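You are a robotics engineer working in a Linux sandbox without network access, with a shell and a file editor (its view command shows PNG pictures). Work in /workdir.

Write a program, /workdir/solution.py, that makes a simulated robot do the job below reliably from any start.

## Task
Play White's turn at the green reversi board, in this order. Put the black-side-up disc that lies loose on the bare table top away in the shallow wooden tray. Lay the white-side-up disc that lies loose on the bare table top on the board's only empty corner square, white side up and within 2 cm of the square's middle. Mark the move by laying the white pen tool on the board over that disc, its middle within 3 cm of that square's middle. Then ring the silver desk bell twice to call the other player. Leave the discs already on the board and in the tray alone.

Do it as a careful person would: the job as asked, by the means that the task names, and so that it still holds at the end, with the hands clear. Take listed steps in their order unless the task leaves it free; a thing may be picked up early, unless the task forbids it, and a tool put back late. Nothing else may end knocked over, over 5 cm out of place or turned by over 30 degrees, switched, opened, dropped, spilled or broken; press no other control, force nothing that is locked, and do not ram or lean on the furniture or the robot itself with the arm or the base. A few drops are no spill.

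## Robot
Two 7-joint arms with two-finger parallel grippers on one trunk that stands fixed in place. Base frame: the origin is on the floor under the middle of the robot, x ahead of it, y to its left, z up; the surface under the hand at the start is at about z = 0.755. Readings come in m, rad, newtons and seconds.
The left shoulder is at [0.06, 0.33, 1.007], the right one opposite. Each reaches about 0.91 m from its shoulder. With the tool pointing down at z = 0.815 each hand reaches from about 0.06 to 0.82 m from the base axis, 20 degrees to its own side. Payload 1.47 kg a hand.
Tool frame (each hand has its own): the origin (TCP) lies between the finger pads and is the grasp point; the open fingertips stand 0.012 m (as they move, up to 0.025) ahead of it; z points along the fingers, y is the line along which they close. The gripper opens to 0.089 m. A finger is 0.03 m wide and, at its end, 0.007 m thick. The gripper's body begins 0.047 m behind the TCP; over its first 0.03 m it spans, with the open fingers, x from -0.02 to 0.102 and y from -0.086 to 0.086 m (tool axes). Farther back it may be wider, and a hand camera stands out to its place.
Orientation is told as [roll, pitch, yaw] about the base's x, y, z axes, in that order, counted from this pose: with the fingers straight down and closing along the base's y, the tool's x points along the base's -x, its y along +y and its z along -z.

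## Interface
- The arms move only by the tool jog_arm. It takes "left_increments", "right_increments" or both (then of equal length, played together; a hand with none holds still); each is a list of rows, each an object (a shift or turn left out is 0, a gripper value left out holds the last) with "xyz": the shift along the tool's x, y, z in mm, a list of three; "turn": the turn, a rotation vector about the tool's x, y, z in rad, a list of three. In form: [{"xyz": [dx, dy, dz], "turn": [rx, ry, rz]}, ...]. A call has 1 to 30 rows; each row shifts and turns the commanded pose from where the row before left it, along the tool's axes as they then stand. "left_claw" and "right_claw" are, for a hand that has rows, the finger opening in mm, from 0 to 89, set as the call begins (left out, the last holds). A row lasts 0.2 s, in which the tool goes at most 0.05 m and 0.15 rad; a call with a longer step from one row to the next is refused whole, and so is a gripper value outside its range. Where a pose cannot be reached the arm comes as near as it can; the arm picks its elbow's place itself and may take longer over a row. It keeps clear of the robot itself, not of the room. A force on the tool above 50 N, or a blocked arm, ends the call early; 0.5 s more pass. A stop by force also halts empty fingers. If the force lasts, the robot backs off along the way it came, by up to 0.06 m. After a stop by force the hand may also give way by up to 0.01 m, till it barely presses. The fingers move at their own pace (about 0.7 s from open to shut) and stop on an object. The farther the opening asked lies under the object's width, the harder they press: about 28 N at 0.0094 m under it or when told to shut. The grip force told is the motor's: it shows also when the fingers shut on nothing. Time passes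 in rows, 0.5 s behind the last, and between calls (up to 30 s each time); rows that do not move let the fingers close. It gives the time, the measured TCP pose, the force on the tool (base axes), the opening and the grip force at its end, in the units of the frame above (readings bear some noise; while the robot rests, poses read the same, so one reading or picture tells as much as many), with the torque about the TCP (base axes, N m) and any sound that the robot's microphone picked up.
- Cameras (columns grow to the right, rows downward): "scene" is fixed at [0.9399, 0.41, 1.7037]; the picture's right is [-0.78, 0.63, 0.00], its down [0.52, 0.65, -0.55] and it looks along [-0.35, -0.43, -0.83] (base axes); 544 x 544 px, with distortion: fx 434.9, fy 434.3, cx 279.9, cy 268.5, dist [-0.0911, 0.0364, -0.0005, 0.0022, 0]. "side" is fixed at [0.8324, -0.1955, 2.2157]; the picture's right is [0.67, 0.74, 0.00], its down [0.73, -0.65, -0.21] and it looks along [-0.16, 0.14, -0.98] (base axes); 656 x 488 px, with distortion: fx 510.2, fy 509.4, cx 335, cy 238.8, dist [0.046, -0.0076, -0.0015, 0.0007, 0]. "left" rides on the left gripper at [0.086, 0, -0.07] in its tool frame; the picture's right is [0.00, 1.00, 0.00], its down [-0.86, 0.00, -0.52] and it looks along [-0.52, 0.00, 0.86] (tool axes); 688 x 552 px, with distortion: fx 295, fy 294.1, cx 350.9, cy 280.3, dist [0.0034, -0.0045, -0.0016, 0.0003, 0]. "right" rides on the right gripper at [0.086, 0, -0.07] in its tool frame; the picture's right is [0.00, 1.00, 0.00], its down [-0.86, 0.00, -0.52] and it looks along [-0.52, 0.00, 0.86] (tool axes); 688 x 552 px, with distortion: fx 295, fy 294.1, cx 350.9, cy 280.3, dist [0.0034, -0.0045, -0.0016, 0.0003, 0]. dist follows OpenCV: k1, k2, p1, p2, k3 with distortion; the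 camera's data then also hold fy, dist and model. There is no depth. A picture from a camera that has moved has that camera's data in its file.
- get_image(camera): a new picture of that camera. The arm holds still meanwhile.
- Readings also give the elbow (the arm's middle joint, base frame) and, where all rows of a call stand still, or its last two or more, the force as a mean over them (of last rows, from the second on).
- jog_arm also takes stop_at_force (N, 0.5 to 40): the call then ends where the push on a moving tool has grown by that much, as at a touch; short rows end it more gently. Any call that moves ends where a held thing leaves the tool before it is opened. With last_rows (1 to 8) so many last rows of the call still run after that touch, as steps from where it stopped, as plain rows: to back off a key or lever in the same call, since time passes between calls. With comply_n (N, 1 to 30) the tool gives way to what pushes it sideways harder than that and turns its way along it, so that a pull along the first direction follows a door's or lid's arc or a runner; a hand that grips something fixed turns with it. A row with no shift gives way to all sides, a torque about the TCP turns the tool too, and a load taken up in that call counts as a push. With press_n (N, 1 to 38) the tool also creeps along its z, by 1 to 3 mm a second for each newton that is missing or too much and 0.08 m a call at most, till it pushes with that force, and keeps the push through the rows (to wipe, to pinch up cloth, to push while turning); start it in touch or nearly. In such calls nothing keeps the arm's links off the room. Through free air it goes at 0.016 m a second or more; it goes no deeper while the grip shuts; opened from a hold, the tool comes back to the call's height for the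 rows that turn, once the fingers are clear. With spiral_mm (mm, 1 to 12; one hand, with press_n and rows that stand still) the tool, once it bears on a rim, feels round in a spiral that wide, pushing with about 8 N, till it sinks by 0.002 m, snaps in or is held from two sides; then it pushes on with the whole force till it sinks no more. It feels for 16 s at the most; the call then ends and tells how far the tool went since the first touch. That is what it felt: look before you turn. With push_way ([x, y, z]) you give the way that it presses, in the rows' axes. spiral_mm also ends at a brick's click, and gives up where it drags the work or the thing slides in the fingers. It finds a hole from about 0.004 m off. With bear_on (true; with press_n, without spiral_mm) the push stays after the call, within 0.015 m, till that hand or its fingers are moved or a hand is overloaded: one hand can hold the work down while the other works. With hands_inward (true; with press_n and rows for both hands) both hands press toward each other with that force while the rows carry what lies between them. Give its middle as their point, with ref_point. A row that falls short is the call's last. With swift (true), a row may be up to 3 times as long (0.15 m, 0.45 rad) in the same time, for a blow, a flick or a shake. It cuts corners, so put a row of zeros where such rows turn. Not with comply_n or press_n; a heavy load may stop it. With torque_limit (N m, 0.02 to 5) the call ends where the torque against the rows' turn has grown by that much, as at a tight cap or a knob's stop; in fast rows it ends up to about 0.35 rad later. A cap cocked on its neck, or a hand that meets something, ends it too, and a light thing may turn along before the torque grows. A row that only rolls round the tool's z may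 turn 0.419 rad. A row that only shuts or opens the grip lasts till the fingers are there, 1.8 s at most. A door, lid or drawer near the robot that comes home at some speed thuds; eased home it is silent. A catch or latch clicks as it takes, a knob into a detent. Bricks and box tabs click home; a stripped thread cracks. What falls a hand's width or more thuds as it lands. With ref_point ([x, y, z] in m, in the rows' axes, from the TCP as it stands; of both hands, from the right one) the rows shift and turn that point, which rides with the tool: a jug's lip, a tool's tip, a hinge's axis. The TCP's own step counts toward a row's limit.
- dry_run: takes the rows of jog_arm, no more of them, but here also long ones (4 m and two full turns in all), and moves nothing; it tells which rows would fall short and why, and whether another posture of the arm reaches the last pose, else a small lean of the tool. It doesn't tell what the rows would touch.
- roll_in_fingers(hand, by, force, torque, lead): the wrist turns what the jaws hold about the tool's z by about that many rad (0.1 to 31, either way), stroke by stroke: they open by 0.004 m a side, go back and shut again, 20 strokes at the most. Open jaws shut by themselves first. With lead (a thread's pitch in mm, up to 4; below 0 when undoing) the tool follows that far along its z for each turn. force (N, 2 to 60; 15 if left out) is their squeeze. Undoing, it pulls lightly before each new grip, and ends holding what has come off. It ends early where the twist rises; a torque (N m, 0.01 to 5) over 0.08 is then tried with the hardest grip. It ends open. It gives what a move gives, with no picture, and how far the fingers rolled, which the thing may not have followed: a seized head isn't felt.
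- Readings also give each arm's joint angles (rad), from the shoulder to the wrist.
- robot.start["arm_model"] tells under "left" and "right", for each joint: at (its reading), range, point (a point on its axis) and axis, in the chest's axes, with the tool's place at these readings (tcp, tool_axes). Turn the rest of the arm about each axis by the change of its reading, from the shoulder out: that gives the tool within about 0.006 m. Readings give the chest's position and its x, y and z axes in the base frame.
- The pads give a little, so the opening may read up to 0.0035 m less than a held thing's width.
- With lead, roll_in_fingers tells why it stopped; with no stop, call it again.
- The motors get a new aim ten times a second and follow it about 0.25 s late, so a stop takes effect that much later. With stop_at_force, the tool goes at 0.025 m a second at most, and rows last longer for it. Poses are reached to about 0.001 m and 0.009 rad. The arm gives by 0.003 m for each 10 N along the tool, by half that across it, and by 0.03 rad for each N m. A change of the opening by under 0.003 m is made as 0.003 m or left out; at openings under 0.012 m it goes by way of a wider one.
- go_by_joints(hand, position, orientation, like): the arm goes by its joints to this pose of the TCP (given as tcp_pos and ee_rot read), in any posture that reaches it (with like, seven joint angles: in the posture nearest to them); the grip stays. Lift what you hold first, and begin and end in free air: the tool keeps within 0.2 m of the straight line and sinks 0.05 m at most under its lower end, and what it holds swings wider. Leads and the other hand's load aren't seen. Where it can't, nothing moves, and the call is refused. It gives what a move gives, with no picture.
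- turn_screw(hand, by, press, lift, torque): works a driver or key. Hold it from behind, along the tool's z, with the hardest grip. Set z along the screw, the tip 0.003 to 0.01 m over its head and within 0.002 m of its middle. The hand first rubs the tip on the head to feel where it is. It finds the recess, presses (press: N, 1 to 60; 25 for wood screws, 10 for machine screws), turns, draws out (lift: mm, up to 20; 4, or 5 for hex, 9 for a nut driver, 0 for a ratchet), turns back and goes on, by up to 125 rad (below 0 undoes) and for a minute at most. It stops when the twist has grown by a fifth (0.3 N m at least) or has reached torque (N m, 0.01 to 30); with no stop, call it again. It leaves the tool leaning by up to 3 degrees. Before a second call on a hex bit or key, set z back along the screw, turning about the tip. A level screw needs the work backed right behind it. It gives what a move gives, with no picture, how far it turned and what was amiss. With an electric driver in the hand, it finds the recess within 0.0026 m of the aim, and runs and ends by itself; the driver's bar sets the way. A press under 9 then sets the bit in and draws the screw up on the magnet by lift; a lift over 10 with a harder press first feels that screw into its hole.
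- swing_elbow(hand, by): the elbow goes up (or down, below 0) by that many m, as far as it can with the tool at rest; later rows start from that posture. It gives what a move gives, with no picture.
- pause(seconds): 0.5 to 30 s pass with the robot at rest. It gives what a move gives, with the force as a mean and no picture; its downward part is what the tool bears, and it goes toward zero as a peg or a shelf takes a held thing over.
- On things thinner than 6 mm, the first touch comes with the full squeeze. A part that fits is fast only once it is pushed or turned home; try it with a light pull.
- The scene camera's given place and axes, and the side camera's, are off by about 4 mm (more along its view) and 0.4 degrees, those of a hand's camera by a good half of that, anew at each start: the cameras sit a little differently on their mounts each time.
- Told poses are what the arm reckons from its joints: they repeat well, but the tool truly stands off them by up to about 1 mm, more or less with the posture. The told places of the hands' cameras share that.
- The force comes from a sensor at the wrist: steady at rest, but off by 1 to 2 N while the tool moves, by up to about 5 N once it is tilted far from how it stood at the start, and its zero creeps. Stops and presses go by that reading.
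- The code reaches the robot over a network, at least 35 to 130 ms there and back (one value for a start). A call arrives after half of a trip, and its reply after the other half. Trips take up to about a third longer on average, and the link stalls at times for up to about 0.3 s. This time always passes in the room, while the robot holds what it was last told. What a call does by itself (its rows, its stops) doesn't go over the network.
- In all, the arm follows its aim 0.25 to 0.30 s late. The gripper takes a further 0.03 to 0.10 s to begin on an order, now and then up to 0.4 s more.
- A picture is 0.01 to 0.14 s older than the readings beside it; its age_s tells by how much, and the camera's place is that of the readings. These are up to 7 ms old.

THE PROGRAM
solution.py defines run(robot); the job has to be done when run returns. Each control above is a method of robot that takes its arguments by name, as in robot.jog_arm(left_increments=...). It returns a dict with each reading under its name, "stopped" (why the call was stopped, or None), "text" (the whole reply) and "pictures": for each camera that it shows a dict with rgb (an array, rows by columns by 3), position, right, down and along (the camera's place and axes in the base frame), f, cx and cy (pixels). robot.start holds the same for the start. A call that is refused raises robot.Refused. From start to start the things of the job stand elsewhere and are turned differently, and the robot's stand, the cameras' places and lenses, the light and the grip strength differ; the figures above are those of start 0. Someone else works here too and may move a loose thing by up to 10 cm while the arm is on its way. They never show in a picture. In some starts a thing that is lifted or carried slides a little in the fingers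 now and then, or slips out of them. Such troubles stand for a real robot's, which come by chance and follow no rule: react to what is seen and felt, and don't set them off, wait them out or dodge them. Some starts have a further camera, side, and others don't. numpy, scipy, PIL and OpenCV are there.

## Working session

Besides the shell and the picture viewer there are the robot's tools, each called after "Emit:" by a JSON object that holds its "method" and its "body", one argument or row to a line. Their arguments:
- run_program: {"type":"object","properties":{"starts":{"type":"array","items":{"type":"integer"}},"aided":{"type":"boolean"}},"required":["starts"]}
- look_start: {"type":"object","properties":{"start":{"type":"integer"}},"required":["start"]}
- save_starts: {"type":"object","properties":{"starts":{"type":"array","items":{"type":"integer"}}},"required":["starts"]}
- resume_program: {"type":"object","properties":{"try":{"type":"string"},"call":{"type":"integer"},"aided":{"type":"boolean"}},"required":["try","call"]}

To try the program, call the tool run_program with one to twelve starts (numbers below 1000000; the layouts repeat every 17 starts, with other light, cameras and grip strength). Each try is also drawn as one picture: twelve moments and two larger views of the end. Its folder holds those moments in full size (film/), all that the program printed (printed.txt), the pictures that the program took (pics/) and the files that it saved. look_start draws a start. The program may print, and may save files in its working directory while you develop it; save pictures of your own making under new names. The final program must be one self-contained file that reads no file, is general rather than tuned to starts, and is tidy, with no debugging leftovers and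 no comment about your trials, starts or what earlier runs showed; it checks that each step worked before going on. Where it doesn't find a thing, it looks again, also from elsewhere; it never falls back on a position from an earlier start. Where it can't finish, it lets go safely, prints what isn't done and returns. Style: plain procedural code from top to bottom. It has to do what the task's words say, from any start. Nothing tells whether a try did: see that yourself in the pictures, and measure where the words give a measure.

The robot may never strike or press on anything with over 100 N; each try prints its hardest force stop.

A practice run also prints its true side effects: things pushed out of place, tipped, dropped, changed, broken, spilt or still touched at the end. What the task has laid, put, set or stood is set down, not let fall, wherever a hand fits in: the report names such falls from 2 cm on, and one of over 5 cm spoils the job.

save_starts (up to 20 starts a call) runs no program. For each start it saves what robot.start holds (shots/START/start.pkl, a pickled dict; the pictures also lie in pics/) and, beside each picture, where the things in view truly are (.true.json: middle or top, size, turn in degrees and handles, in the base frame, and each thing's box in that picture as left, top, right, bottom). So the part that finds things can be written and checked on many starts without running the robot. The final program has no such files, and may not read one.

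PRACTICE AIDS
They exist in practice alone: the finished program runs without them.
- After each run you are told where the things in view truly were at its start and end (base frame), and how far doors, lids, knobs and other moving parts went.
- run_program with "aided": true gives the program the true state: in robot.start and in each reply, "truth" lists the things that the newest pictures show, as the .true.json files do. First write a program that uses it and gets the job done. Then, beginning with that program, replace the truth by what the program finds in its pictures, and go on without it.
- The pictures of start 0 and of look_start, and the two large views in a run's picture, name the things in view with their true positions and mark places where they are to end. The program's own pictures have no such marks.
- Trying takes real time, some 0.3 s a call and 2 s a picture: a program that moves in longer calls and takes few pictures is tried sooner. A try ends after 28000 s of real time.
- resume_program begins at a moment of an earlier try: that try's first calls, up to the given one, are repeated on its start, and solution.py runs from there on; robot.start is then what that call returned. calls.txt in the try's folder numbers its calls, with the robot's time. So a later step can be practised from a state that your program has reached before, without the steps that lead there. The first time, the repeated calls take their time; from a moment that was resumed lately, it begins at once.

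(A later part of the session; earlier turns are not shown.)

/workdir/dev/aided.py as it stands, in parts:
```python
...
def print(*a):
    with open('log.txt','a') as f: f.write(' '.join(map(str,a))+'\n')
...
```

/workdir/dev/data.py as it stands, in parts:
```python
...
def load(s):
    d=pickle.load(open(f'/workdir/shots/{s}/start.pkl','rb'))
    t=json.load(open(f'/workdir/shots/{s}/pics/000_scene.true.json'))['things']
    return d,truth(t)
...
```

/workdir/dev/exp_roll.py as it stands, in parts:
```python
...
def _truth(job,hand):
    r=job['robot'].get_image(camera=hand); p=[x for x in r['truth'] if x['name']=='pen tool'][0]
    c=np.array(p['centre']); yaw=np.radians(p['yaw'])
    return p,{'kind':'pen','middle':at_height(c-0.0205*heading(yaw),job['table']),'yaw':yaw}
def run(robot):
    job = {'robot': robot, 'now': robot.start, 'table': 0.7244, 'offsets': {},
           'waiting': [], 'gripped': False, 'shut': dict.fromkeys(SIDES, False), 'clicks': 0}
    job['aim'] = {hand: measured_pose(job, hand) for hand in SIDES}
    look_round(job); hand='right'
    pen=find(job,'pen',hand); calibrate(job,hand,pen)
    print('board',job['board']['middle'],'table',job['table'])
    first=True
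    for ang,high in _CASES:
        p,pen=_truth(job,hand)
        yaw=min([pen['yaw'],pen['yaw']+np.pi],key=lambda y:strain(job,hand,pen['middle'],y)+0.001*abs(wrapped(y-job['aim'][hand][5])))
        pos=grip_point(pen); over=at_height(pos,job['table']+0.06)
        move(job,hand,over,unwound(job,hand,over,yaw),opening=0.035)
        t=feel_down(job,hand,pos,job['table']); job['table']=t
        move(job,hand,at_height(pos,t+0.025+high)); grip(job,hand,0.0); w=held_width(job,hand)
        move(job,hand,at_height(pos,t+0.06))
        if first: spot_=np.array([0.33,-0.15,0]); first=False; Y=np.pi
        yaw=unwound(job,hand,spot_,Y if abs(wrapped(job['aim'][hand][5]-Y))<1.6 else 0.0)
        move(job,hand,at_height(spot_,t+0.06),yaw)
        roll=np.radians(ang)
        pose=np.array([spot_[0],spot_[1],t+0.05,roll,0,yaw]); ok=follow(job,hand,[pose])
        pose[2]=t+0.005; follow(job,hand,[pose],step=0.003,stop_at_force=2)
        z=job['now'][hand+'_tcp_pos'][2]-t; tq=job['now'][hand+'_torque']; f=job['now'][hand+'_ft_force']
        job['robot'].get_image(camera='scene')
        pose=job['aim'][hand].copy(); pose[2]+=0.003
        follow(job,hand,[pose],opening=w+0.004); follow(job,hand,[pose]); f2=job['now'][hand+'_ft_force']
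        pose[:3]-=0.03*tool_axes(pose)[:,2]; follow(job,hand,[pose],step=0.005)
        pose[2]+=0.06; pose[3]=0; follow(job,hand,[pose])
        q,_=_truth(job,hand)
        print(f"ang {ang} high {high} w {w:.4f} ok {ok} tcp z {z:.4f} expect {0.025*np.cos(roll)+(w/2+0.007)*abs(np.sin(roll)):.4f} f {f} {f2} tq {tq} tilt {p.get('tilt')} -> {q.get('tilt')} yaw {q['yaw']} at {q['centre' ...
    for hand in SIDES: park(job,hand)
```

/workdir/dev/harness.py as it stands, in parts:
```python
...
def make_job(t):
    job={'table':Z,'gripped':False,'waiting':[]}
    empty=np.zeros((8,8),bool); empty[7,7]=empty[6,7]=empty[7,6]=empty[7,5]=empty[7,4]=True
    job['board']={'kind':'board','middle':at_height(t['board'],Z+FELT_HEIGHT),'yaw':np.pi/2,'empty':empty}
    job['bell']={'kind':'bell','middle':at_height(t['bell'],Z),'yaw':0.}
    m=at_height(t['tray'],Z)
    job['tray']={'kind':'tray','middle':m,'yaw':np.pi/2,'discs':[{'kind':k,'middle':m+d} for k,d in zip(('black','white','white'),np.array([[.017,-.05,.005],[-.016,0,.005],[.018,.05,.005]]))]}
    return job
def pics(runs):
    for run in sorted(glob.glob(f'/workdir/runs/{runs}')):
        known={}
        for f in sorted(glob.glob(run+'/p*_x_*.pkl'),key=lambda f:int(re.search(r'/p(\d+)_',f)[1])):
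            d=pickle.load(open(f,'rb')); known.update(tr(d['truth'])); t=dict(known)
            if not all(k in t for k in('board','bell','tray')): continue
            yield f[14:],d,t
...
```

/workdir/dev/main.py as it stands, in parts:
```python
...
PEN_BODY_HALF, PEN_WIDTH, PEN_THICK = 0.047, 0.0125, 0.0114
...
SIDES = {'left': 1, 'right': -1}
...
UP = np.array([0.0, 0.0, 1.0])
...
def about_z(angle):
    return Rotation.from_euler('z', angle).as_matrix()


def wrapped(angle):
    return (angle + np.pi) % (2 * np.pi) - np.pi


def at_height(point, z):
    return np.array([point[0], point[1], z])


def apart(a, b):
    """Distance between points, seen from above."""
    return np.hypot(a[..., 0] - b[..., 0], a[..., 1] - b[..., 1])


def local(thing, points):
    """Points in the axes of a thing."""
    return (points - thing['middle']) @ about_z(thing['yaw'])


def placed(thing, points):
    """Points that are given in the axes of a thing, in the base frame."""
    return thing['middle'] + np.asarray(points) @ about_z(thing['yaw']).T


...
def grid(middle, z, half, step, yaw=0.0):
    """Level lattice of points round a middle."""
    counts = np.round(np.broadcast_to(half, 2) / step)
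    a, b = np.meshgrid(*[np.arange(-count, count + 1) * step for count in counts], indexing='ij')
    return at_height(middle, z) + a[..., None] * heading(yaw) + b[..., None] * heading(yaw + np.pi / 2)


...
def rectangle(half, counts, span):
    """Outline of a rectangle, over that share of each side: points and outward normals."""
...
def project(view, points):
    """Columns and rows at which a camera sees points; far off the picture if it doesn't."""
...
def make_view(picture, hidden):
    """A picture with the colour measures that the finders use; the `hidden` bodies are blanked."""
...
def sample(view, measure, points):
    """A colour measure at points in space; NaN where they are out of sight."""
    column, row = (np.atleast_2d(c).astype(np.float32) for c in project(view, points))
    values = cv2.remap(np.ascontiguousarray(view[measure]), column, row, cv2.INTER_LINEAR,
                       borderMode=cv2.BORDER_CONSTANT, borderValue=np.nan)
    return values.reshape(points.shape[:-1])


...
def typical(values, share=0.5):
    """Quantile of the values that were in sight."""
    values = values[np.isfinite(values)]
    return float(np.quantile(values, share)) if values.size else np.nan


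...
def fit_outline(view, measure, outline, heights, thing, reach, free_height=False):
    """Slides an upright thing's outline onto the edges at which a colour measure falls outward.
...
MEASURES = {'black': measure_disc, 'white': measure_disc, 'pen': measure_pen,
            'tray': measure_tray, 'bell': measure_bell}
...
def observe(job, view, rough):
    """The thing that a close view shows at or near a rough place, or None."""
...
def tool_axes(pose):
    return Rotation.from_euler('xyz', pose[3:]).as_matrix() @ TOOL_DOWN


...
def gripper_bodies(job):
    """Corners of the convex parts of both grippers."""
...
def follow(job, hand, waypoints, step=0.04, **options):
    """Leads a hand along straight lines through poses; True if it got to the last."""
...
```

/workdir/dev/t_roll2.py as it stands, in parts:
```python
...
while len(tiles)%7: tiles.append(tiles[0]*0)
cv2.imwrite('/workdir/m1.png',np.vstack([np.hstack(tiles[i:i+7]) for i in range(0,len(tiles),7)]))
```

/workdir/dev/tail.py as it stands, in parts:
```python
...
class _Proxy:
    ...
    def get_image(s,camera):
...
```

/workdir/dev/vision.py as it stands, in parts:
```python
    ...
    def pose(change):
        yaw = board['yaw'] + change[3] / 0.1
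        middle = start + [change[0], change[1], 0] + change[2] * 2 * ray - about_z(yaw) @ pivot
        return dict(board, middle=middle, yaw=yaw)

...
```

Emit:
{"method": "run_program", "body": {
  "starts": [165],
  "aided": true
}}

```text
start 165: the program ran to its end; ended at 247 s after 177 calls; force stops 0; side effects: none; picture: runs/031_start165/film.png
truly, at the start (base frame, m): reversi disc middle [0.41, 0.133, 0.728], turned 93.0 degrees; disc tray top [0.545, 0.15, 0.729], turned -90.0 degrees; reversi disc middle [0.392, -0.026, 0.728], turned 124.0 degrees; board square a eight top [0.603, -0.103, 0.778], turned -90.0 degrees; pen tool middle [0.286, -0.061, 0.73], turned -90.0 degrees; reversi board middle [0.75, -0.25, 0.769], turned -90.0 degrees; bell plunger middle [0.74, 0.12, 0.783], slid to -0.0 (shut 0.0, open 0.005); reversi disc middle [0.563, 0.2, 0.733], turned -90.0 degrees; reversi disc middle [0.529, 0.15, 0.733], turned -40.0 degrees; reversi disc middle [0.602, -0.189, 0.781], turned 78.0 degrees; disc tray middle [0.545, 0.15, 0.733], turned -90.0 degrees; reversi disc middle [0.601, -0.228, 0.781], turned -171.0 degrees; reversi disc middle [0.604, -0.271, 0.781], turned -60.0 degrees; reversi disc middle [0.645, -0.143, 0.781], turned 179.0 degrees; reversi disc middle [0.643, -0.187, 0.781], turned -70.0 degrees; reversi disc middle [0.562, 0.1, 0.733], turned 10.0 degrees
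truly, at the end (base frame, m): reversi disc middle [0.41, 0.133, 0.728], turned 93.0 degrees; disc tray top [0.545, 0.15, 0.729], turned -90.0 degrees; reversi disc middle [0.392, -0.026, 0.728], turned 124.0 degrees; board square a eight top [0.603, -0.103, 0.778], turned -90.0 degrees; pen tool middle [0.318, -0.134, 0.73], turned -176.0 degrees; reversi board middle [0.75, -0.25, 0.769], turned -90.0 degrees; bell plunger middle [0.74, 0.12, 0.783], slid to -0.0 (shut 0.0, open 0.005); hand gel cap middle [0.508, -0.63, 0.805], turned -70.0 degrees; hand gel bottle middle [0.508, -0.63, 0.764], turned -70.0 degrees; tablet middle [0.608, -0.657, 0.801], turned -118.0 degrees; reversi disc middle [0.605, -0.399, 0.781], turned 88.0 degrees; reversi disc middle [0.603, -0.354, 0.781], turned 51.0 degrees; tablet stand middle [0.608, -0.657, 0.775], turned -118.0 degrees; reversi disc middle [0.646, -0.4, 0.781], turned -77.0 degrees; reversi disc middle [0.601, -0.313, 0.781], turned -23.0 degrees; reversi disc middle [0.645, -0.357, 0.781], turned 14.0 degrees
truly, parts that move: bell plunger slides from 0 (shut) to 5 (open) mm: -0 at the start, -0 to -0 on the way, -0 at the end; zero key slides from 0 (shut) to 2 (open) mm: -0 at the start, -0 to -0 on the way, -0 at the end; count key slides from 0 (shut) to 3 (open) mm: -0 at the start, -0 to -0 on the way, -0 at the end
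board [ 0.74954575 -0.25237303  0.78205638] table 0.7285563774358547
ang 50 high 0.006 w 0.0124 ok True tcp z 0.0259 expect 0.0262 f [0.4, 0.2, 0.3] [0.5, 0.0, -0.1] tq [-0.03, 0.06, 0.01] tilt 0 -> 0 yaw 180.0 at [0.319, -0.174, 0.73]
ang 50 high 0.001 w 0.0127 ok True tcp z 0.0261 expect 0.0263 f [0.6, -0.2, 0.5] [0.4, 0.1, -0.1] tq [-0.04, 0.09, -0.02] tilt 0 -> 0 yaw 180.0 at [0.318, -0.175, 0.73]
ang 55 high 0.006 w 0.0127 ok True tcp z 0.0261 expect 0.0253 f [0.8, -0.1, 0.6] [0.6, -0.1, 0.0] tq [0.02, 0.06, -0.02] tilt 0 -> 0 yaw -179.0 at [0.319, -0.179, 0.73]
ang 55 high 0.001 w 0.0124 ok True tcp z 0.0260 expect 0.0252 f [0.5, 0.2, 0.2] [0.5, -0.1, 0.1] tq [-0.03, 0.05, 0.0] tilt 0 -> 0 yaw -179.0 at [0.319, -0.179, 0.73]
ang 45 high 0.006 w 0.0124 ok True tcp z 0.0266 expect 0.0270 f [0.1, 0.2, 0.5] [0.5, 0.0, 0.2] tq [-0.04, 0.06, 0.02] tilt 0 -> 0 yaw -179.0 at [0.318, -0.178, 0.73]
ang 45 high 0.001 w 0.0124 ok True tcp z 0.0262 expect 0.0270 f [0.3, 0.4, 0.5] [0.6, -0.3, 0.2] tq [-0.02, 0.08, 0.0] tilt 0 -> 0 yaw -180.0 at [0.318, -0.173, 0.73]
ang 60 high 0.006 w 0.0127 ok True tcp z 0.0293 expect 0.0241 f [0.2, 0.1, 1.1] [0.9, -0.2, 0.1] tq [0.1, 0.09, 0.0] tilt 0 -> 0 yaw 179.0 at [0.318, -0.182, 0.73]
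ang 60 high 0.001 w 0.0127 ok True tcp z 0.0298 expect 0.0241 f [0.7, 0.3, 0.5] [0.6, 0.1, 0.2] tq [0.05, 0.09, -0.05] tilt 0 -> 0 yaw 177.0 at [0.317, -0.179, 0.73]
ang -50 high 0.006 w 0.0124 ok True tcp z 0.0304 expect 0.0262 f [-0.1, 0.0, 0.9] [-0.3, 0.1, -0.1] tq [-0.04, -0.06, -0.04] tilt 0 -> 0 yaw 176.0 at [0.318, -0.132, 0.73]
ang -50 high 0.004 w 0.0127 ok True tcp z 0.0287 expect 0.0263 f [-0.3, 0.1, 0.8] [-0.1, 0.4, 0.1] tq [-0.06, -0.05, -0.04] tilt 0 -> 0 yaw -176.0 at [0.318, -0.134, 0.73]
```

```bash
cd /workdir && python - <<'E'
s=open('dev/exp_roll.py').read()
a=s.index("        pose=job['aim'][hand].copy(); pose[2]+=0.003"); b=s.index("    for hand in SIDES: park")
s=s[:a]+'''        pose=job['aim'][hand].copy(); ax=tool_axes(pose); down=ax[:,1]*-np.sign(ax[2,1]); lean=at_height(-ax[:,2],0); lean/=np.linalg.norm(lean)
        pose[2]+=up; follow(job,hand,[pose])
        if mode=='A':
            follow(job,hand,[pose],opening=w+0.003); follow(job,hand,[pose])
            pose[:3]+=0.02*lean+0.001*UP; follow(job,hand,[pose],step=0.002)
        elif mode=='B':
            follow(job,hand,[pose],opening=w+0.008); follow(job,hand,[pose])
            pose[:3]+=0.02*lean+0.001*UP; follow(job,hand,[pose],step=0.004)
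        pose[2]+=0.06; pose[3]=0; follow(job,hand,[pose])
        q,_=_truth(job,hand)
        print(f"{mode} ang {ang} h {high} up {up} w {w:.4f} z {z:.4f} tilt {p.get('tilt')}->{q.get('tilt')} moved {1000*(np.array(q['centre'])-spot_)@lean:.0f}")
'''+s[b:]
s=s.replace("for ang,high in _CASES","for mode,ang,high,up in _CASES").replace("        job['robot'].get_image(camera='scene')\n","")
open('dev/exp_roll.py','w').write(s)
E
(cat dev/main.py dev/exp_roll.py; echo "_CASES=[('A',55,.008,0.0005),('A',55,.009,0.0005),('A',52,.008,0),('A',55,.007,0),('A',55,.006,0),('A',57,.008,0)]+[('B',a,h,u) for a in (20,30,40) for h in (.001,.005) for u in (.008,.014)]") > solution.py; python -c "import solution"
```

```text
(no output)
```

Emit:
{"method": "run_program", "body": {
  "starts": [165],
  "aided": true
}}

```text
start 165: the program ran to its end; ended at 405 s after 297 calls; force stops 0; side effects: pen tool tipped; picture: runs/032_start165/film.png
truly, at the start (base frame, m): reversi disc middle [0.41, 0.133, 0.728], turned 93.0 degrees; disc tray top [0.545, 0.15, 0.729], turned -90.0 degrees; reversi disc middle [0.392, -0.026, 0.728], turned 124.0 degrees; board square a eight top [0.603, -0.103, 0.778], turned -90.0 degrees; pen tool middle [0.286, -0.061, 0.73], turned -90.0 degrees; reversi board middle [0.75, -0.25, 0.769], turned -90.0 degrees; bell plunger middle [0.74, 0.12, 0.783], slid to -0.0 (shut 0.0, open 0.005); reversi disc middle [0.563, 0.2, 0.733], turned -90.0 degrees; reversi disc middle [0.529, 0.15, 0.733], turned -40.0 degrees; reversi disc middle [0.602, -0.189, 0.781], turned 78.0 degrees; disc tray middle [0.545, 0.15, 0.733], turned -90.0 degrees; reversi disc middle [0.601, -0.228, 0.781], turned -171.0 degrees; reversi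 disc middle [0.604, -0.271, 0.781], turned -60.0 degrees; reversi disc middle [0.645, -0.143, 0.781], turned 179.0 degrees; reversi disc middle [0.643, -0.187, 0.781], turned -70.0 degrees; reversi disc middle [0.562, 0.1, 0.733], turned 10.0 degrees
truly, at the end (base frame, m): reversi disc middle [0.41, 0.133, 0.728], turned 93.0 degrees; disc tray top [0.545, 0.15, 0.729], turned -90.0 degrees; reversi disc middle [0.392, -0.026, 0.728], turned 124.0 degrees; board square a eight top [0.603, -0.103, 0.778], turned -90.0 degrees; pen tool middle [0.318, -0.162, 0.735], turned -180.0 degrees; reversi board middle [0.75, -0.25, 0.769], turned -90.0 degrees; bell plunger middle [0.74, 0.12, 0.783], slid to -0.0 (shut 0.0, open 0.005); hand gel cap middle [0.508, -0.63, 0.805], turned -70.0 degrees; hand gel bottle middle [0.508, -0.63, 0.764], turned -70.0 degrees; tablet middle [0.608, -0.657, 0.801], turned -118.0 degrees; reversi disc middle [0.605, -0.399, 0.781], turned 88.0 degrees; reversi disc middle [0.603, -0.354, 0.781], turned 51.0 degrees; tablet stand middle [0.608, -0.657, 0.775], turned -118.0 degrees; reversi disc middle [0.646, -0.4, 0.781], turned -77.0 degrees; reversi disc middle [0.601, -0.313, 0.781], turned -23.0 degrees; reversi disc middle [0.645, -0.357, 0.781], turned 14.0 degrees
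truly, parts that move: bell plunger slides from 0 (shut) to 5 (open) mm: -0 at the start, -0 to -0 on the way, -0 at the end; zero key slides from 0 (shut) to 2 (open) mm: -0 at the start, -0 to -0 on the way, -0 at the end; count key slides from 0 (shut) to 3 (open) mm: -0 at the start, -0 to -0 on the way, -0 at the end
board [ 0.74925093 -0.25218889  0.78150559] table 0.7280055852029943
A ang 55 h 0.008 up 0.0005 w 0.0124 z 0.0260 tilt 0->0 moved -27
A ang 55 h 0.009 up 0.0005 w 0.0124 z 0.0259 tilt 0->0 moved -27
A ang 52 h 0.008 up 0 w 0.0127 z 0.0261 tilt 0->0 moved -26
A ang 55 h 0.007 up 0 w 0.0124 z 0.0262 tilt 0->0 moved -28
A ang 55 h 0.006 up 0 w 0.0124 z 0.0260 tilt 0->0 moved -28
A ang 57 h 0.008 up 0 w 0.0124 z 0.0260 tilt 0->0 moved -28
B ang 20 h 0.001 up 0.008 w 0.0124 z 0.0277 tilt 0->0 moved -19
B ang 20 h 0.001 up 0.014 w 0.0127 z 0.0272 tilt 0->90 moved -5
B ang 20 h 0.005 up 0.008 w 0.0112 z 0.0302 tilt 90->90 moved -14
B ang 20 h 0.005 up 0.014 w 0.0112 z 0.0305 tilt 90->180 moved 4
B ang 30 h 0.001 up 0.008 w 0.0127 z 0.0277 tilt 180->180 moved -13
B ang 30 h 0.001 up 0.014 w 0.0124 z 0.0285 tilt 180->180 moved -9
B ang 30 h 0.005 up 0.008 w 0.0127 z 0.0322 tilt 180->180 moved -12
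B ang 30 h 0.005 up 0.014 w 0.0127 z 0.0324 tilt 180->90 moved -9
B ang 40 h 0.001 up 0.008 w 0.0112 z 0.0259 tilt 90->90 moved -21
B ang 40 h 0.001 up 0.014 w 0.0112 z 0.0261 tilt 90->180 moved -29
B ang 40 h 0.005 up 0.008 w 0.0124 z 0.0312 tilt 180->180 moved -11
B ang 40 h 0.005 up 0.014 w 0.0127 z 0.0311 tilt 180->90 moved -12
```

```bash
cd /workdir && sed -i "s/opening=w+0.008); follow(job,hand,\[pose\])/opening=w+0.005); follow(job,hand,[pose])/; s/pose\[:3\]+=0.02\*lean+0.001\*UP; follow(job,hand,\[pose\],step=0.004)/pose[:3]+=0.02*lean; follow(job,hand,[pose],step=0.002)/; s/0.02\*lean+0.001\*UP/0.02*lean/" dev/exp_roll.py && (cat dev/main.py dev/exp_roll.py; echo "_CASES=[(m,a,h,u) for m,u in (('A',0.001),('B',0.0015)) for a in (25,32,39) for h in (.001,.004,.006)]") > solution.py; python -c "import solution"; tail -14 solution.py | cut -c1-160
```

```text
        z=job['now'][hand+'_tcp_pos'][2]-t; tq=job['now'][hand+'_torque']; f=job['now'][hand+'_ft_force']
        pose=job['aim'][hand].copy(); ax=tool_axes(pose); down=ax[:,1]*-np.sign(ax[2,1]); lean=at_height(-ax[:,2],0); lean/=np.linalg.norm(lean)
        pose[2]+=up; follow(job,hand,[pose])
        if mode=='A':
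            follow(job,hand,[pose],opening=w+0.003); follow(job,hand,[pose])
            pose[:3]+=0.02*lean; follow(job,hand,[pose],step=0.002)
        elif mode=='B':
            follow(job,hand,[pose],opening=w+0.005); follow(job,hand,[pose])
            pose[:3]+=0.02*lean; follow(job,hand,[pose],step=0.002)
        pose[2]+=0.06; pose[3]=0; follow(job,hand,[pose])
        q,_=_truth(job,hand)
        print(f"{mode} ang {ang} h {high} up {up} w {w:.4f} z {z:.4f} tilt {p.get('tilt')}->{q.get('tilt')} moved {1000*(np.array(q['centre'])-spot_)@lean:.0f}"
    for hand in SIDES: park(job,hand)
_CASES=[(m,a,h,u) for m,u in (('A',0.001),('B',0.0015)) for a in (25,32,39) for h in (.001,.004,.006)]
```

Emit:
{"method": "run_program", "body": {
  "starts": [165],
  "aided": true
}}

```text
start 165: the program ran to its end; ended at 418 s after 297 calls; force stops 0; side effects: none; picture: runs/033_start165/film.png
truly, at the start (base frame, m): reversi disc middle [0.41, 0.133, 0.728], turned 93.0 degrees; disc tray top [0.545, 0.15, 0.729], turned -90.0 degrees; reversi disc middle [0.392, -0.026, 0.728], turned 124.0 degrees; board square a eight top [0.603, -0.103, 0.778], turned -90.0 degrees; pen tool middle [0.286, -0.061, 0.73], turned -90.0 degrees; reversi board middle [0.75, -0.25, 0.769], turned -90.0 degrees; bell plunger middle [0.74, 0.12, 0.783], slid to -0.0 (shut 0.0, open 0.005); reversi disc middle [0.563, 0.2, 0.733], turned -90.0 degrees; reversi disc middle [0.529, 0.15, 0.733], turned -40.0 degrees; reversi disc middle [0.602, -0.189, 0.781], turned 78.0 degrees; disc tray middle [0.545, 0.15, 0.733], turned -90.0 degrees; reversi disc middle [0.601, -0.228, 0.781], turned -171.0 degrees; reversi disc middle [0.604, -0.271, 0.781],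 turned -60.0 degrees; reversi disc middle [0.645, -0.143, 0.781], turned 179.0 degrees; reversi disc middle [0.643, -0.187, 0.781], turned -70.0 degrees; reversi disc middle [0.562, 0.1, 0.733], turned 10.0 degrees
truly, at the end (base frame, m): reversi disc middle [0.41, 0.133, 0.728], turned 93.0 degrees; disc tray top [0.545, 0.15, 0.729], turned -90.0 degrees; reversi disc middle [0.392, -0.026, 0.728], turned 124.0 degrees; board square a eight top [0.603, -0.103, 0.778], turned -90.0 degrees; pen tool middle [0.318, -0.169, 0.73], turned 180.0 degrees; reversi board middle [0.75, -0.25, 0.769], turned -90.0 degrees; bell plunger middle [0.74, 0.12, 0.783], slid to -0.0 (shut 0.0, open 0.005); hand gel cap middle [0.508, -0.63, 0.805], turned -70.0 degrees; hand gel bottle middle [0.508, -0.63, 0.764], turned -70.0 degrees; tablet middle [0.608, -0.657, 0.801], turned -118.0 degrees; reversi disc middle [0.605, -0.399, 0.781], turned 88.0 degrees; reversi disc middle [0.603, -0.354, 0.781], turned 51.0 degrees; tablet stand middle [0.608, -0.657, 0.775], turned -118.0 degrees; reversi disc middle [0.646, -0.4, 0.781], turned -77.0 degrees; reversi disc middle [0.601, -0.313, 0.781], turned -23.0 degrees; reversi disc middle [0.645, -0.357, 0.781], turned 14.0 degrees
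truly, parts that move: bell plunger slides from 0 (shut) to 5 (open) mm: -0 at the start, -0 to -0 on the way, -0 at the end; zero key slides from 0 (shut) to 2 (open) mm: -0 at the start, -0 to -0 on the way, -0 at the end; count key slides from 0 (shut) to 3 (open) mm: -0 at the start, -0 to -0 on the way, -0 at the end
board [ 0.74941529 -0.25170701  0.78174179] table 0.7282417908901526
A ang 25 h 0.001 up 0.001 w 0.0127 z 0.0274 tilt 0->0 moved 5
A ang 25 h 0.004 up 0.001 w 0.0127 z 0.0288 tilt 0->0 moved -14
A ang 25 h 0.006 up 0.001 w 0.0124 z 0.0305 tilt 0->0 moved -13
A ang 32 h 0.001 up 0.001 w 0.0127 z 0.0274 tilt 0->0 moved -18
A ang 32 h 0.004 up 0.001 w 0.0124 z 0.0280 tilt 0->0 moved -17
A ang 32 h 0.006 up 0.001 w 0.0127 z 0.0298 tilt 0->0 moved -16
A ang 39 h 0.001 up 0.001 w 0.0127 z 0.0268 tilt 0->0 moved -19
A ang 39 h 0.004 up 0.001 w 0.0124 z 0.0266 tilt 0->0 moved -19
A ang 39 h 0.006 up 0.001 w 0.0127 z 0.0277 tilt 0->0 moved -20
B ang 25 h 0.001 up 0.0015 w 0.0127 z 0.0276 tilt 0->0 moved -0
B ang 25 h 0.004 up 0.0015 w 0.0127 z 0.0287 tilt 0->0 moved -14
B ang 25 h 0.006 up 0.0015 w 0.0124 z 0.0300 tilt 0->0 moved -15
B ang 32 h 0.001 up 0.0015 w 0.0127 z 0.0273 tilt 0->0 moved -18
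B ang 32 h 0.004 up 0.0015 w 0.0124 z 0.0278 tilt 0->0 moved -18
B ang 32 h 0.006 up 0.0015 w 0.0127 z 0.0295 tilt 0->0 moved -16
B ang 39 h 0.001 up 0.0015 w 0.0127 z 0.0269 tilt 0->0 moved -19
B ang 39 h 0.004 up 0.0015 w 0.0124 z 0.0272 tilt 0->0 moved -20
B ang 39 h 0.006 up 0.0015 w 0.0124 z 0.0280 tilt 0->0 moved -19
```

```bash
cd /workdir && cp dev/main.py solution.py && cd dev && grep -h "^ *[0-9.]* *jog" ../runs/02[4-9]*/log.txt | awk '{for(i=1;i<=NF;i++) if($i=="w") w=$(i+1); for(i=1;i<=NF;i++) if($i=="g") g=$(i+1); if(w>0.008&&w<0.0145&&g>10) n[w]++} END{for(k in n) print k,n[k]}' | sort | tr '\n' ';'; echo; cat > t_set.py <<'E'
# collects close pen pictures with the truth: pens.pkl
from harness import *
out=[]; cnt={}
state={'015_start126':2,'022_start139':1,'024_start140':3,'024_start143':3,'025_start137':3,'025_start139':3,'025_start140':1,'025_start143':1,'025_start144':1}
for name,d,t in pics('0*'):
    if d['cam'] not in('left','right') or not d['truth']: continue
    p=[x for x in d['truth'] if x['name']=='pen tool']
    if not p: continue
    p=p[0]; c=np.array(p['centre']); pos=np.array(d['pic']['position']); tilt=p.get('tilt') or 0
    if apart(c,pos)>0.12 or pos[2]-c[2]<0.2: continue
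    run=name.split('/')[0]; roll=state[run] if tilt>45 else 0
    key=(run,round(c[0],2),round(c[1],2),round(c[2],2),roll); cnt[key]=cnt.get(key,0)+1
    if cnt[key]>(6 if roll or tilt>8 else 2): continue
    out.append((name,t,p,roll))
pickle.dump(out,open('pens.pkl','wb'))
import collections
print(len(out),collections.Counter((r,'lean' if r==0 and (p.get('tilt') or 0)>8 else '', 'high' if p['centre'][2]>0.78 else 'mid' if p['centre'][2]>0.736 else 'table') for _,_,p,r in out))
E
python t_set.py
```

```text
0.0108 14;0.0111 2;0.0112 10;0.0122 6;0.0123 30;0.0124 86;0.0125 84;0.0126 3;0.0127 7;0.0128 20;0.0129 12;0.013 4;
512 Counter({(0, '', 'table'): 198, (0, '', 'high'): 120, (0, 'lean', 'mid'): 90, (1, '', 'mid'): 30, (0, 'lean', 'high'): 18, (3, '', 'high'): 17, (3, '', 'table'): 12, (0, '', 'mid'): 8, (3, '', 'mid'): 6, (1, '', 'high'): 6, (2, '', 'high'): 4, (2, '', 'table'): 3})
```

```bash
cd /workdir/dev && cat > t_pen2.py <<'E'
from harness import *
import collections,sys
from multiprocessing import Pool
S=pickle.load(open('pens.pkl','rb'))
exec(open(sys.argv[1]).read()) if len(sys.argv)>1 else None
def one(item):
    name,t,p,roll=item
    d=pickle.load(open('/workdir/runs/'+name,'rb'))
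    job=make_job(t); job['gripped']=True; job['now']=d['reading']; job['board']['empty'][7,7]=False
    try: v=make_view(d['pic'],gripper_bodies(job))
    except Exception as e: v=make_view(d['pic'],[])
    c=np.array(p['centre']); yaw=np.radians(p['yaw'])
    side=[4,0,-4,0][roll]/1000
    true={'kind':'pen','middle':c+about_z(yaw)@[-0.0205,-side,0],'yaw':yaw}
    th=observe(job,v,{'kind':'pen','middle':at_height(true['middle'],Z)})
    lean=p['foot_top_z'][1]-p['foot_top_z'][0]>0.026 if 'foot_top_z' in p else False
    cls=(roll,'lean' if (0.736<c[2]<0.787 and abs(c[2]-0.761)>0.0025) else 'flat')
    if th is None: return cls,name,None
    e=local(true,th['middle'])
    return cls,name,(round(e[0]*1000),round(e[1]*1000),round(np.degrees(wrapped(th['yaw']-yaw))),th.get('roll',0),th.get('dbg'))
if __name__=='__main__':
    R=Pool(8).map(one,S,chunksize=8)
    by=collections.defaultdict(list)
    for c,n,r in R: by[c].append((n,r))
    for c in sorted(by):
        L=by[c]; ok=[r for n,r in L if r]; good=[r for r in ok if abs(r[2])<15 and abs(r[0])<14]
        print(c,len(L),'none',len(L)-len(ok),'flip',sum(abs(r[2])>90 for r in ok),'off',sum(abs(r[2])<90 and (abs(r[0])>=14 or abs(r[2])>=15) for r in ok),'along med/max',np.median([r[0] for r in good] or [0]),max([abs(r[0]) for r in good] or [0]),'roll',dict(collections.Counter(r[3] for r in good)))
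    pickle.dump(R,open('pen_res.pkl','wb'))
E
nproc; time python t_pen2.py
```

```text
2
(0, 'flat') 326 none 57 flip 0 off 0 along med/max 1.0 6 roll {0: 269}
(0, 'lean') 108 none 10 flip 2 off 0 along med/max 2.0 9 roll {0: 96}
(1, 'flat') 12 none 4 flip 1 off 0 along med/max 6.0 7 roll {0: 7}
(1, 'lean') 24 none 15 flip 1 off 0 along med/max 6.0 9 roll {0: 8}
(2, 'flat') 7 none 0 flip 0 off 0 along med/max -1.0 2 roll {0: 7}
(3, 'flat') 29 none 11 flip 0 off 1 along med/max -1.0 5 roll {0: 17}
(3, 'lean') 6 none 3 flip 0 off 0 along med/max -2.0 3 roll {0: 3}
real	0m26.235s
user	0m49.807s
sys	0m1.626s
```

```bash
cd /workdir/dev && python - <<'E'
s=open('t_pen2.py').read()
s=s.replace("    th=observe(","    if not np.isfinite(sample(v,'white',grid(true['middle'],c[2],(0.07,0.012),0.004,yaw))).all(): return None\n    th=observe(").replace("R=Pool(8).map(one,S,chunksize=8)","R=[r for r in Pool(2).map(one,S,chunksize=8) if r]")
open('t_pen2.py','w').write(s)
E
python t_pen2.py; cat > t_show.py <<'E'
from harness import *
import cv2,sys
S={x[0]:x for x in pickle.load(open('pens.pkl','rb'))}; R=pickle.load(open('pen_res.pkl','rb'))
sel=[(c,n,r) for c,n,r in R if eval(sys.argv[1])]
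seen=set(); tiles=[]
for c_,name,r in sel:
    _,t,p,roll=S[name]; c=np.array(p['centre']); key=(name[:12],round(c[0],2),round(c[1],2))
    if key in seen: continue
    seen.add(key); d=pickle.load(open('/workdir/runs/'+name,'rb')); v=make_view(d['pic'],[])
    P=grid(c,c[2],(0.1,0.035),0.0006,np.radians(p['yaw']))[::-1,::-1]
    col,row=(x.astype(np.float32) for x in project(v,P))
    im=cv2.remap(np.asarray(v['rgb']),col,row,cv2.INTER_CUBIC)[:,:,::-1].copy()
    cv2.putText(im,f"{len(tiles)} r{roll}",(2,14),0,0.45,(0,0,255),1); print(len(tiles),name,c_,r); tiles.append(im)
    if len(tiles)==22: break
while len(tiles)%11: tiles.append(tiles[0]*0)
cv2.imwrite('/workdir/m1.png',np.vstack([np.hstack(tiles[i:i+11]) for i in range(0,len(tiles),11)]))
E
python t_show.py "r is None and c[0]==0"
```

```text
(0, 'flat') 262 none 0 flip 0 off 0 along med/max 1.0 6 roll {0: 262}
(0, 'lean') 102 none 6 flip 1 off 0 along med/max 2.0 9 roll {0: 95}
(1, 'flat') 11 none 4 flip 0 off 0 along med/max 6.0 7 roll {0: 7}
(1, 'lean') 20 none 11 flip 1 off 0 along med/max 6.0 9 roll {0: 8}
(2, 'flat') 7 none 0 flip 0 off 0 along med/max -1.0 2 roll {0: 7}
(3, 'flat') 26 none 8 flip 0 off 1 along med/max -1.0 5 roll {0: 17}
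(3, 'lean') 6 none 3 flip 0 off 0 along med/max -2.0 3 roll {0: 3}
0 024_start136/p52_x_right.pkl (0, 'lean') None
1 025_start137/p42_x_right.pkl (0, 'lean') None
2 025_start141/p40_x_right.pkl (0, 'lean') None
3 025_start142/p48_x_right.pkl (0, 'lean') None
4 025_start142/p59_x_right.pkl (0, 'lean') None
```

```bash
cd /workdir/dev && cat > new_pen.py <<'E'
PEN_STUB, PEN_KNOB = 0.016, -0.021
WHY=[]
def measure_pen(view, rough):
    pen = dict(rough)
    for reach in (0.009, 0.003):
        sides = rectangle([0.9 * PEN_BODY_HALF, PEN_WIDTH / 2], (0, 24), 1.0)
        pen = fit_outline(view, 'white', sides, (0.0, PEN_THICK), pen, reach)
        back = grid(pen['middle'], pen['middle'][2] + PEN_THICK, (0.11, 0.004), 0.001, pen['yaw'])
        strip = sample(view, 'white', back)
        full, partly = ndimage.uniform_filter1d(np.nan_to_num([strip.min(1), strip.max(1)]), 9)
        cells, halves = np.meshgrid(np.arange(70, 151), (47, 55))
        steps = [full[cells + sign * (halves - 4)] - full[cells + sign * (halves + 4)] for sign in (-1, 1)]
        best = np.unravel_index(np.argmax(sum(steps) + np.minimum(*steps)), cells.shape)
        cell, half = cells[best], halves[best]
        pen['middle'] = placed(pen, [(cell - 110) / 1000, 0, 0])
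    lanes = grid(pen['middle'], pen['middle'][2] + 0.007, (0.04, 0.012), 0.004, pen['yaw'])
    right, body, left = sample(view, 'white', lanes[:, ::3]).T
    stands_out = typical(body - np.fmax(left, right), 0.6) > 0.2 and typical(sample(view, 'pale', lanes[:, 3])) < 0.25
    if pen['support'] < 0.45 or np.minimum(*steps)[best] < 0.05 or not stands_out:
        WHY.append((round(pen['support'],2),round(float(np.minimum(*steps)[best]),2),stands_out))
        return None
    def uneven(sign):
        ends = grid(placed(pen, [sign * (half / 1000 + 0.01), 0, 0]), pen['middle'][2] + 0.008, (0.006, 0.007), 0.001, pen['yaw'])
        return np.ptp(np.median(np.nan_to_num(sample(view, 'white', ends)), axis=0))
    u=uneven(-1),uneven(1)
    if u[0] > u[1]:
        pen['yaw'] += np.pi
    pen['middle'] = placed(pen, [PEN_BODY_HALF - half / 1000, 0, 0])
    spots = [(0.055, 0.004), (0.055, -0.004), (PEN_KNOB, 0), (0,0)]
    l, r, k, b = [typical(sample(view, 'white', grid(placed(pen, [*s, 0]), pen['middle'][2] + PEN_THICK, (0.003, 0.001), 0.001, pen['yaw']))) for s in spots]
    pen['roll'] = (0 if l > r else 2) if half == 47 else 1 if k < 0.8 * b else 3
    pen['dbg'] = np.round([*u, l, r, k, b], 2).tolist()
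    return pen
M.MEASURES['pen']=measure_pen
E
python t_pen2.py new_pen.py; python t_show.py "(r is None and c[0]!=0) or (r is not None and (abs(r[2])>15 or r[3]!=c[0]))"
```

```text
(0, 'flat') 262 none 0 flip 0 off 0 along med/max 1.0 6 roll {0: 262}
(0, 'lean') 102 none 10 flip 0 off 3 along med/max 2.0 9 roll {0: 89}
(1, 'flat') 11 none 0 flip 0 off 0 along med/max 4.0 7 roll {0: 3, 2: 4, 1: 4}
(1, 'lean') 20 none 0 flip 0 off 0 along med/max 3.0 6 roll {1: 18, 0: 2}
(2, 'flat') 7 none 0 flip 0 off 0 along med/max -1.0 2 roll {2: 7}
(3, 'flat') 26 none 0 flip 0 off 2 along med/max -1.0 4 roll {3: 17, 0: 3, 2: 4}
(3, 'lean') 6 none 0 flip 0 off 0 along med/max -1.0 2 roll {2: 1, 3: 5}
0 019_start128/p57_x_right.pkl (0, 'lean') (-29, 0, 1, 1, [0.69, 0.28, 0.85, 0.84, 0.31, 0.85])
1 024_start140/p45_x_right.pkl (3, 'lean') (-2, 8, 3, 2, [0.02, 0.46, 0.41, 0.49, 0.65, 0.66])
2 024_start143/p54_x_right.pkl (3, 'flat') (3, 1, -2, 0, [0.09, 0.55, 0.56, 0.47, 1.0, 1.0])
3 024_start143/p87_x_right.pkl (3, 'flat') (3, -1, 2, 0, [0.03, 0.4, 1.0, 0.61, 1.0, 1.0])
4 025_start137/p56_x_right.pkl (3, 'flat') (0, -1, 0, 2, [0.01, 0.49, 0.86, 0.91, 1.0, 1.0])
5 025_start137/p63_x_right.pkl (3, 'flat') (0, -9, 3, 0, [0.02, 0.5, 1.0, 0.5, 1.0, 1.0])
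6 025_start139/p53_x_right.pkl (3, 'flat') (-1, 3, -1, 2, [0.08, 0.41, 0.44, 0.64, 0.81, 0.81])
7 025_start140/p49_x_right.pkl (1, 'flat') (4, 4, -1, 0, [0.03, 0.29, 0.24, 0.19, 0.67, 0.72])
8 025_start140/p57_x_right.pkl (1, 'lean') (4, 5, -1, 0, [0.46, 0.05, 0.21, 0.19, 0.68, 0.74])
9 025_start140/p84_x_right.pkl (1, 'flat') (2, 5, 2, 2, [0.42, 0.02, 0.55, 0.82, 0.57, 0.8])
10 025_start143/p53_x_right.pkl (0, 'lean') (-18, 2, -3, 3, [0.85, 0.01, 1.0, 0.99, 0.98, 1.0])
11 025_start144/p59_x_right.pkl (1, 'lean') (6, -1, -3, 0, [0.04, 0.45, 0.43, 0.23, 0.88, 0.95])
```

View /workdir/m1.png

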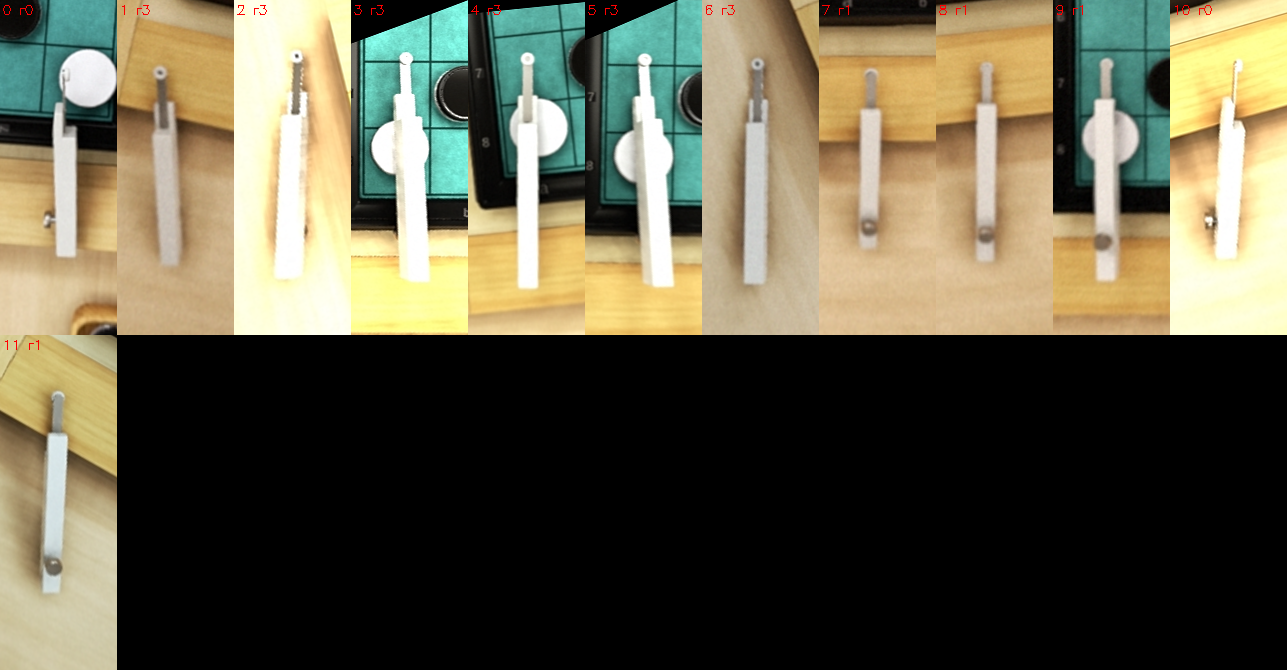

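```bash
cd /workdir/dev && cat > new_pen.py <<'E'
PEN_STUB, PEN_KNOB = 0.016, -0.021
import os
PENAL=float(os.environ.get('PENAL',0.85))
def pen_patch(view, pen, place, half):
    points = grid(placed(pen, [*place, 0]), pen['middle'][2] + 0.9 * PEN_THICK, half, 0.001, pen['yaw'])
    return np.nan_to_num(sample(view, 'white', points))
def measure_pen(view, rough):
    pen = dict(rough)
    for reach in (0.009, 0.003):
        sides = rectangle([0.9 * PEN_BODY_HALF, PEN_WIDTH / 2], (0, 24), 1.0)
        pen = fit_outline(view, 'white', sides, (0.0, PEN_THICK), pen, reach)
        back = grid(pen['middle'], pen['middle'][2] + PEN_THICK, (0.11, 0.004), 0.001, pen['yaw'])
        full = ndimage.uniform_filter1d(np.nan_to_num(sample(view, 'white', back).min(1)), 9)
        cells, halves = np.meshgrid(np.arange(70, 151), (43, 47, 51, 55))
        steps = [full[cells + sign * (halves - 4)] - full[cells + sign * (halves + 4)] for sign in (-1, 1)]
        best = np.unravel_index(np.argmax((sum(steps) + np.minimum(*steps))*np.where(halves==47,1,PENAL)), cells.shape)
        half = halves[best] / 1000
        pen['middle'] = placed(pen, [(cells[best] - 110) / 1000, 0, 0])
    lanes = grid(pen['middle'], pen['middle'][2] + 0.007, (0.04, 0.012), 0.004, pen['yaw'])
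    right, body, left = sample(view, 'white', lanes[:, ::3]).T
    stands_out = typical(body - np.fmax(left, right), 0.6) > 0.2 and typical(sample(view, 'pale', lanes[:, 3])) < 0.25
    if pen['support'] < 0.45 or np.minimum(*steps)[best] < 0.05 or not stands_out:
        if os.environ.get('WHY'): print((round(pen['support'],2),round(float(np.minimum(*steps)[best]),2),stands_out))
        return None
    u = [np.ptp(np.median(pen_patch(view, pen, (sign * (half + 0.01), 0), (0.006, 0.007)), axis=0)) for sign in (-1, 1)]
    if u[0] > u[1]:
        pen['yaw'] += np.pi
    r, l = (pen_patch(view, pen, (half + 0.008, side * 0.004), (0.003, 0.001)).mean() for side in (-1, 1))
    pen['middle'] = placed(pen, [PEN_BODY_HALF - half, 0, 0])
    along = pen_patch(view, pen, (PEN_KNOB, 0), (0.018, 0.003)).mean(1)
    pen['roll'] = ('R' if r > l else 'L') + ('k' if along.min() < 0.85 * np.median(along) else '-')
    pen['dbg'] = np.round([half,*u, l, r, along.min()/np.median(along)], 3).tolist()
    return pen
M.MEASURES['pen']=measure_pen
E
for p in 1.0 0.85; do PENAL=$p python t_pen2.py new_pen.py; done;  python t_show.py "(r is None) or (abs(r[2])>15 or abs(r[0])>13) or (c[0]==0 and r[3][0]=='R')"
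```

```text
(0, 'flat') 262 none 0 flip 0 off 0 along med/max 1.0 6 roll {'L-': 262}
(0, 'lean') 102 none 3 flip 0 off 0 along med/max 5.0 13 roll {'L-': 99}
(1, 'flat') 11 none 0 flip 0 off 0 along med/max 3.0 4 roll {'Lk': 10, 'Rk': 1}
(1, 'lean') 20 none 0 flip 0 off 0 along med/max 3.0 6 roll {'Lk': 7, 'Rk': 13}
(2, 'flat') 7 none 0 flip 0 off 0 along med/max -1.0 2 roll {'R-': 7}
(3, 'flat') 26 none 0 flip 0 off 2 along med/max -1.0 5 roll {'L-': 10, 'R-': 14}
(3, 'lean') 6 none 0 flip 0 off 0 along med/max 2.0 3 roll {'R-': 4, 'L-': 2}
(0, 'flat') 262 none 0 flip 0 off 0 along med/max 1.0 6 roll {'L-': 262}
(0, 'lean') 102 none 3 flip 0 off 0 along med/max 5.0 13 roll {'L-': 99}
(1, 'flat') 11 none 0 flip 0 off 0 along med/max 4.0 7 roll {'Lk': 8, 'Rk': 3}
(1, 'lean') 20 none 0 flip 0 off 0 along med/max 3.0 6 roll {'Lk': 7, 'Rk': 13}
(2, 'flat') 7 none 0 flip 0 off 0 along med/max -1.0 2 roll {'R-': 7}
(3, 'flat') 26 none 0 flip 0 off 2 along med/max -1.0 4 roll {'L-': 10, 'R-': 14}
(3, 'lean') 6 none 0 flip 0 off 0 along med/max 2.0 3 roll {'R-': 4, 'L-': 2}
0 024_start136/p52_x_right.pkl (0, 'lean') None
1 025_start137/p42_x_right.pkl (0, 'lean') None
2 025_start137/p57_x_right.pkl (3, 'flat') (-16, -2, 0, 'R-', [0.055, 0.025, 0.324, 0.857, 0.889, 0.998])
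```

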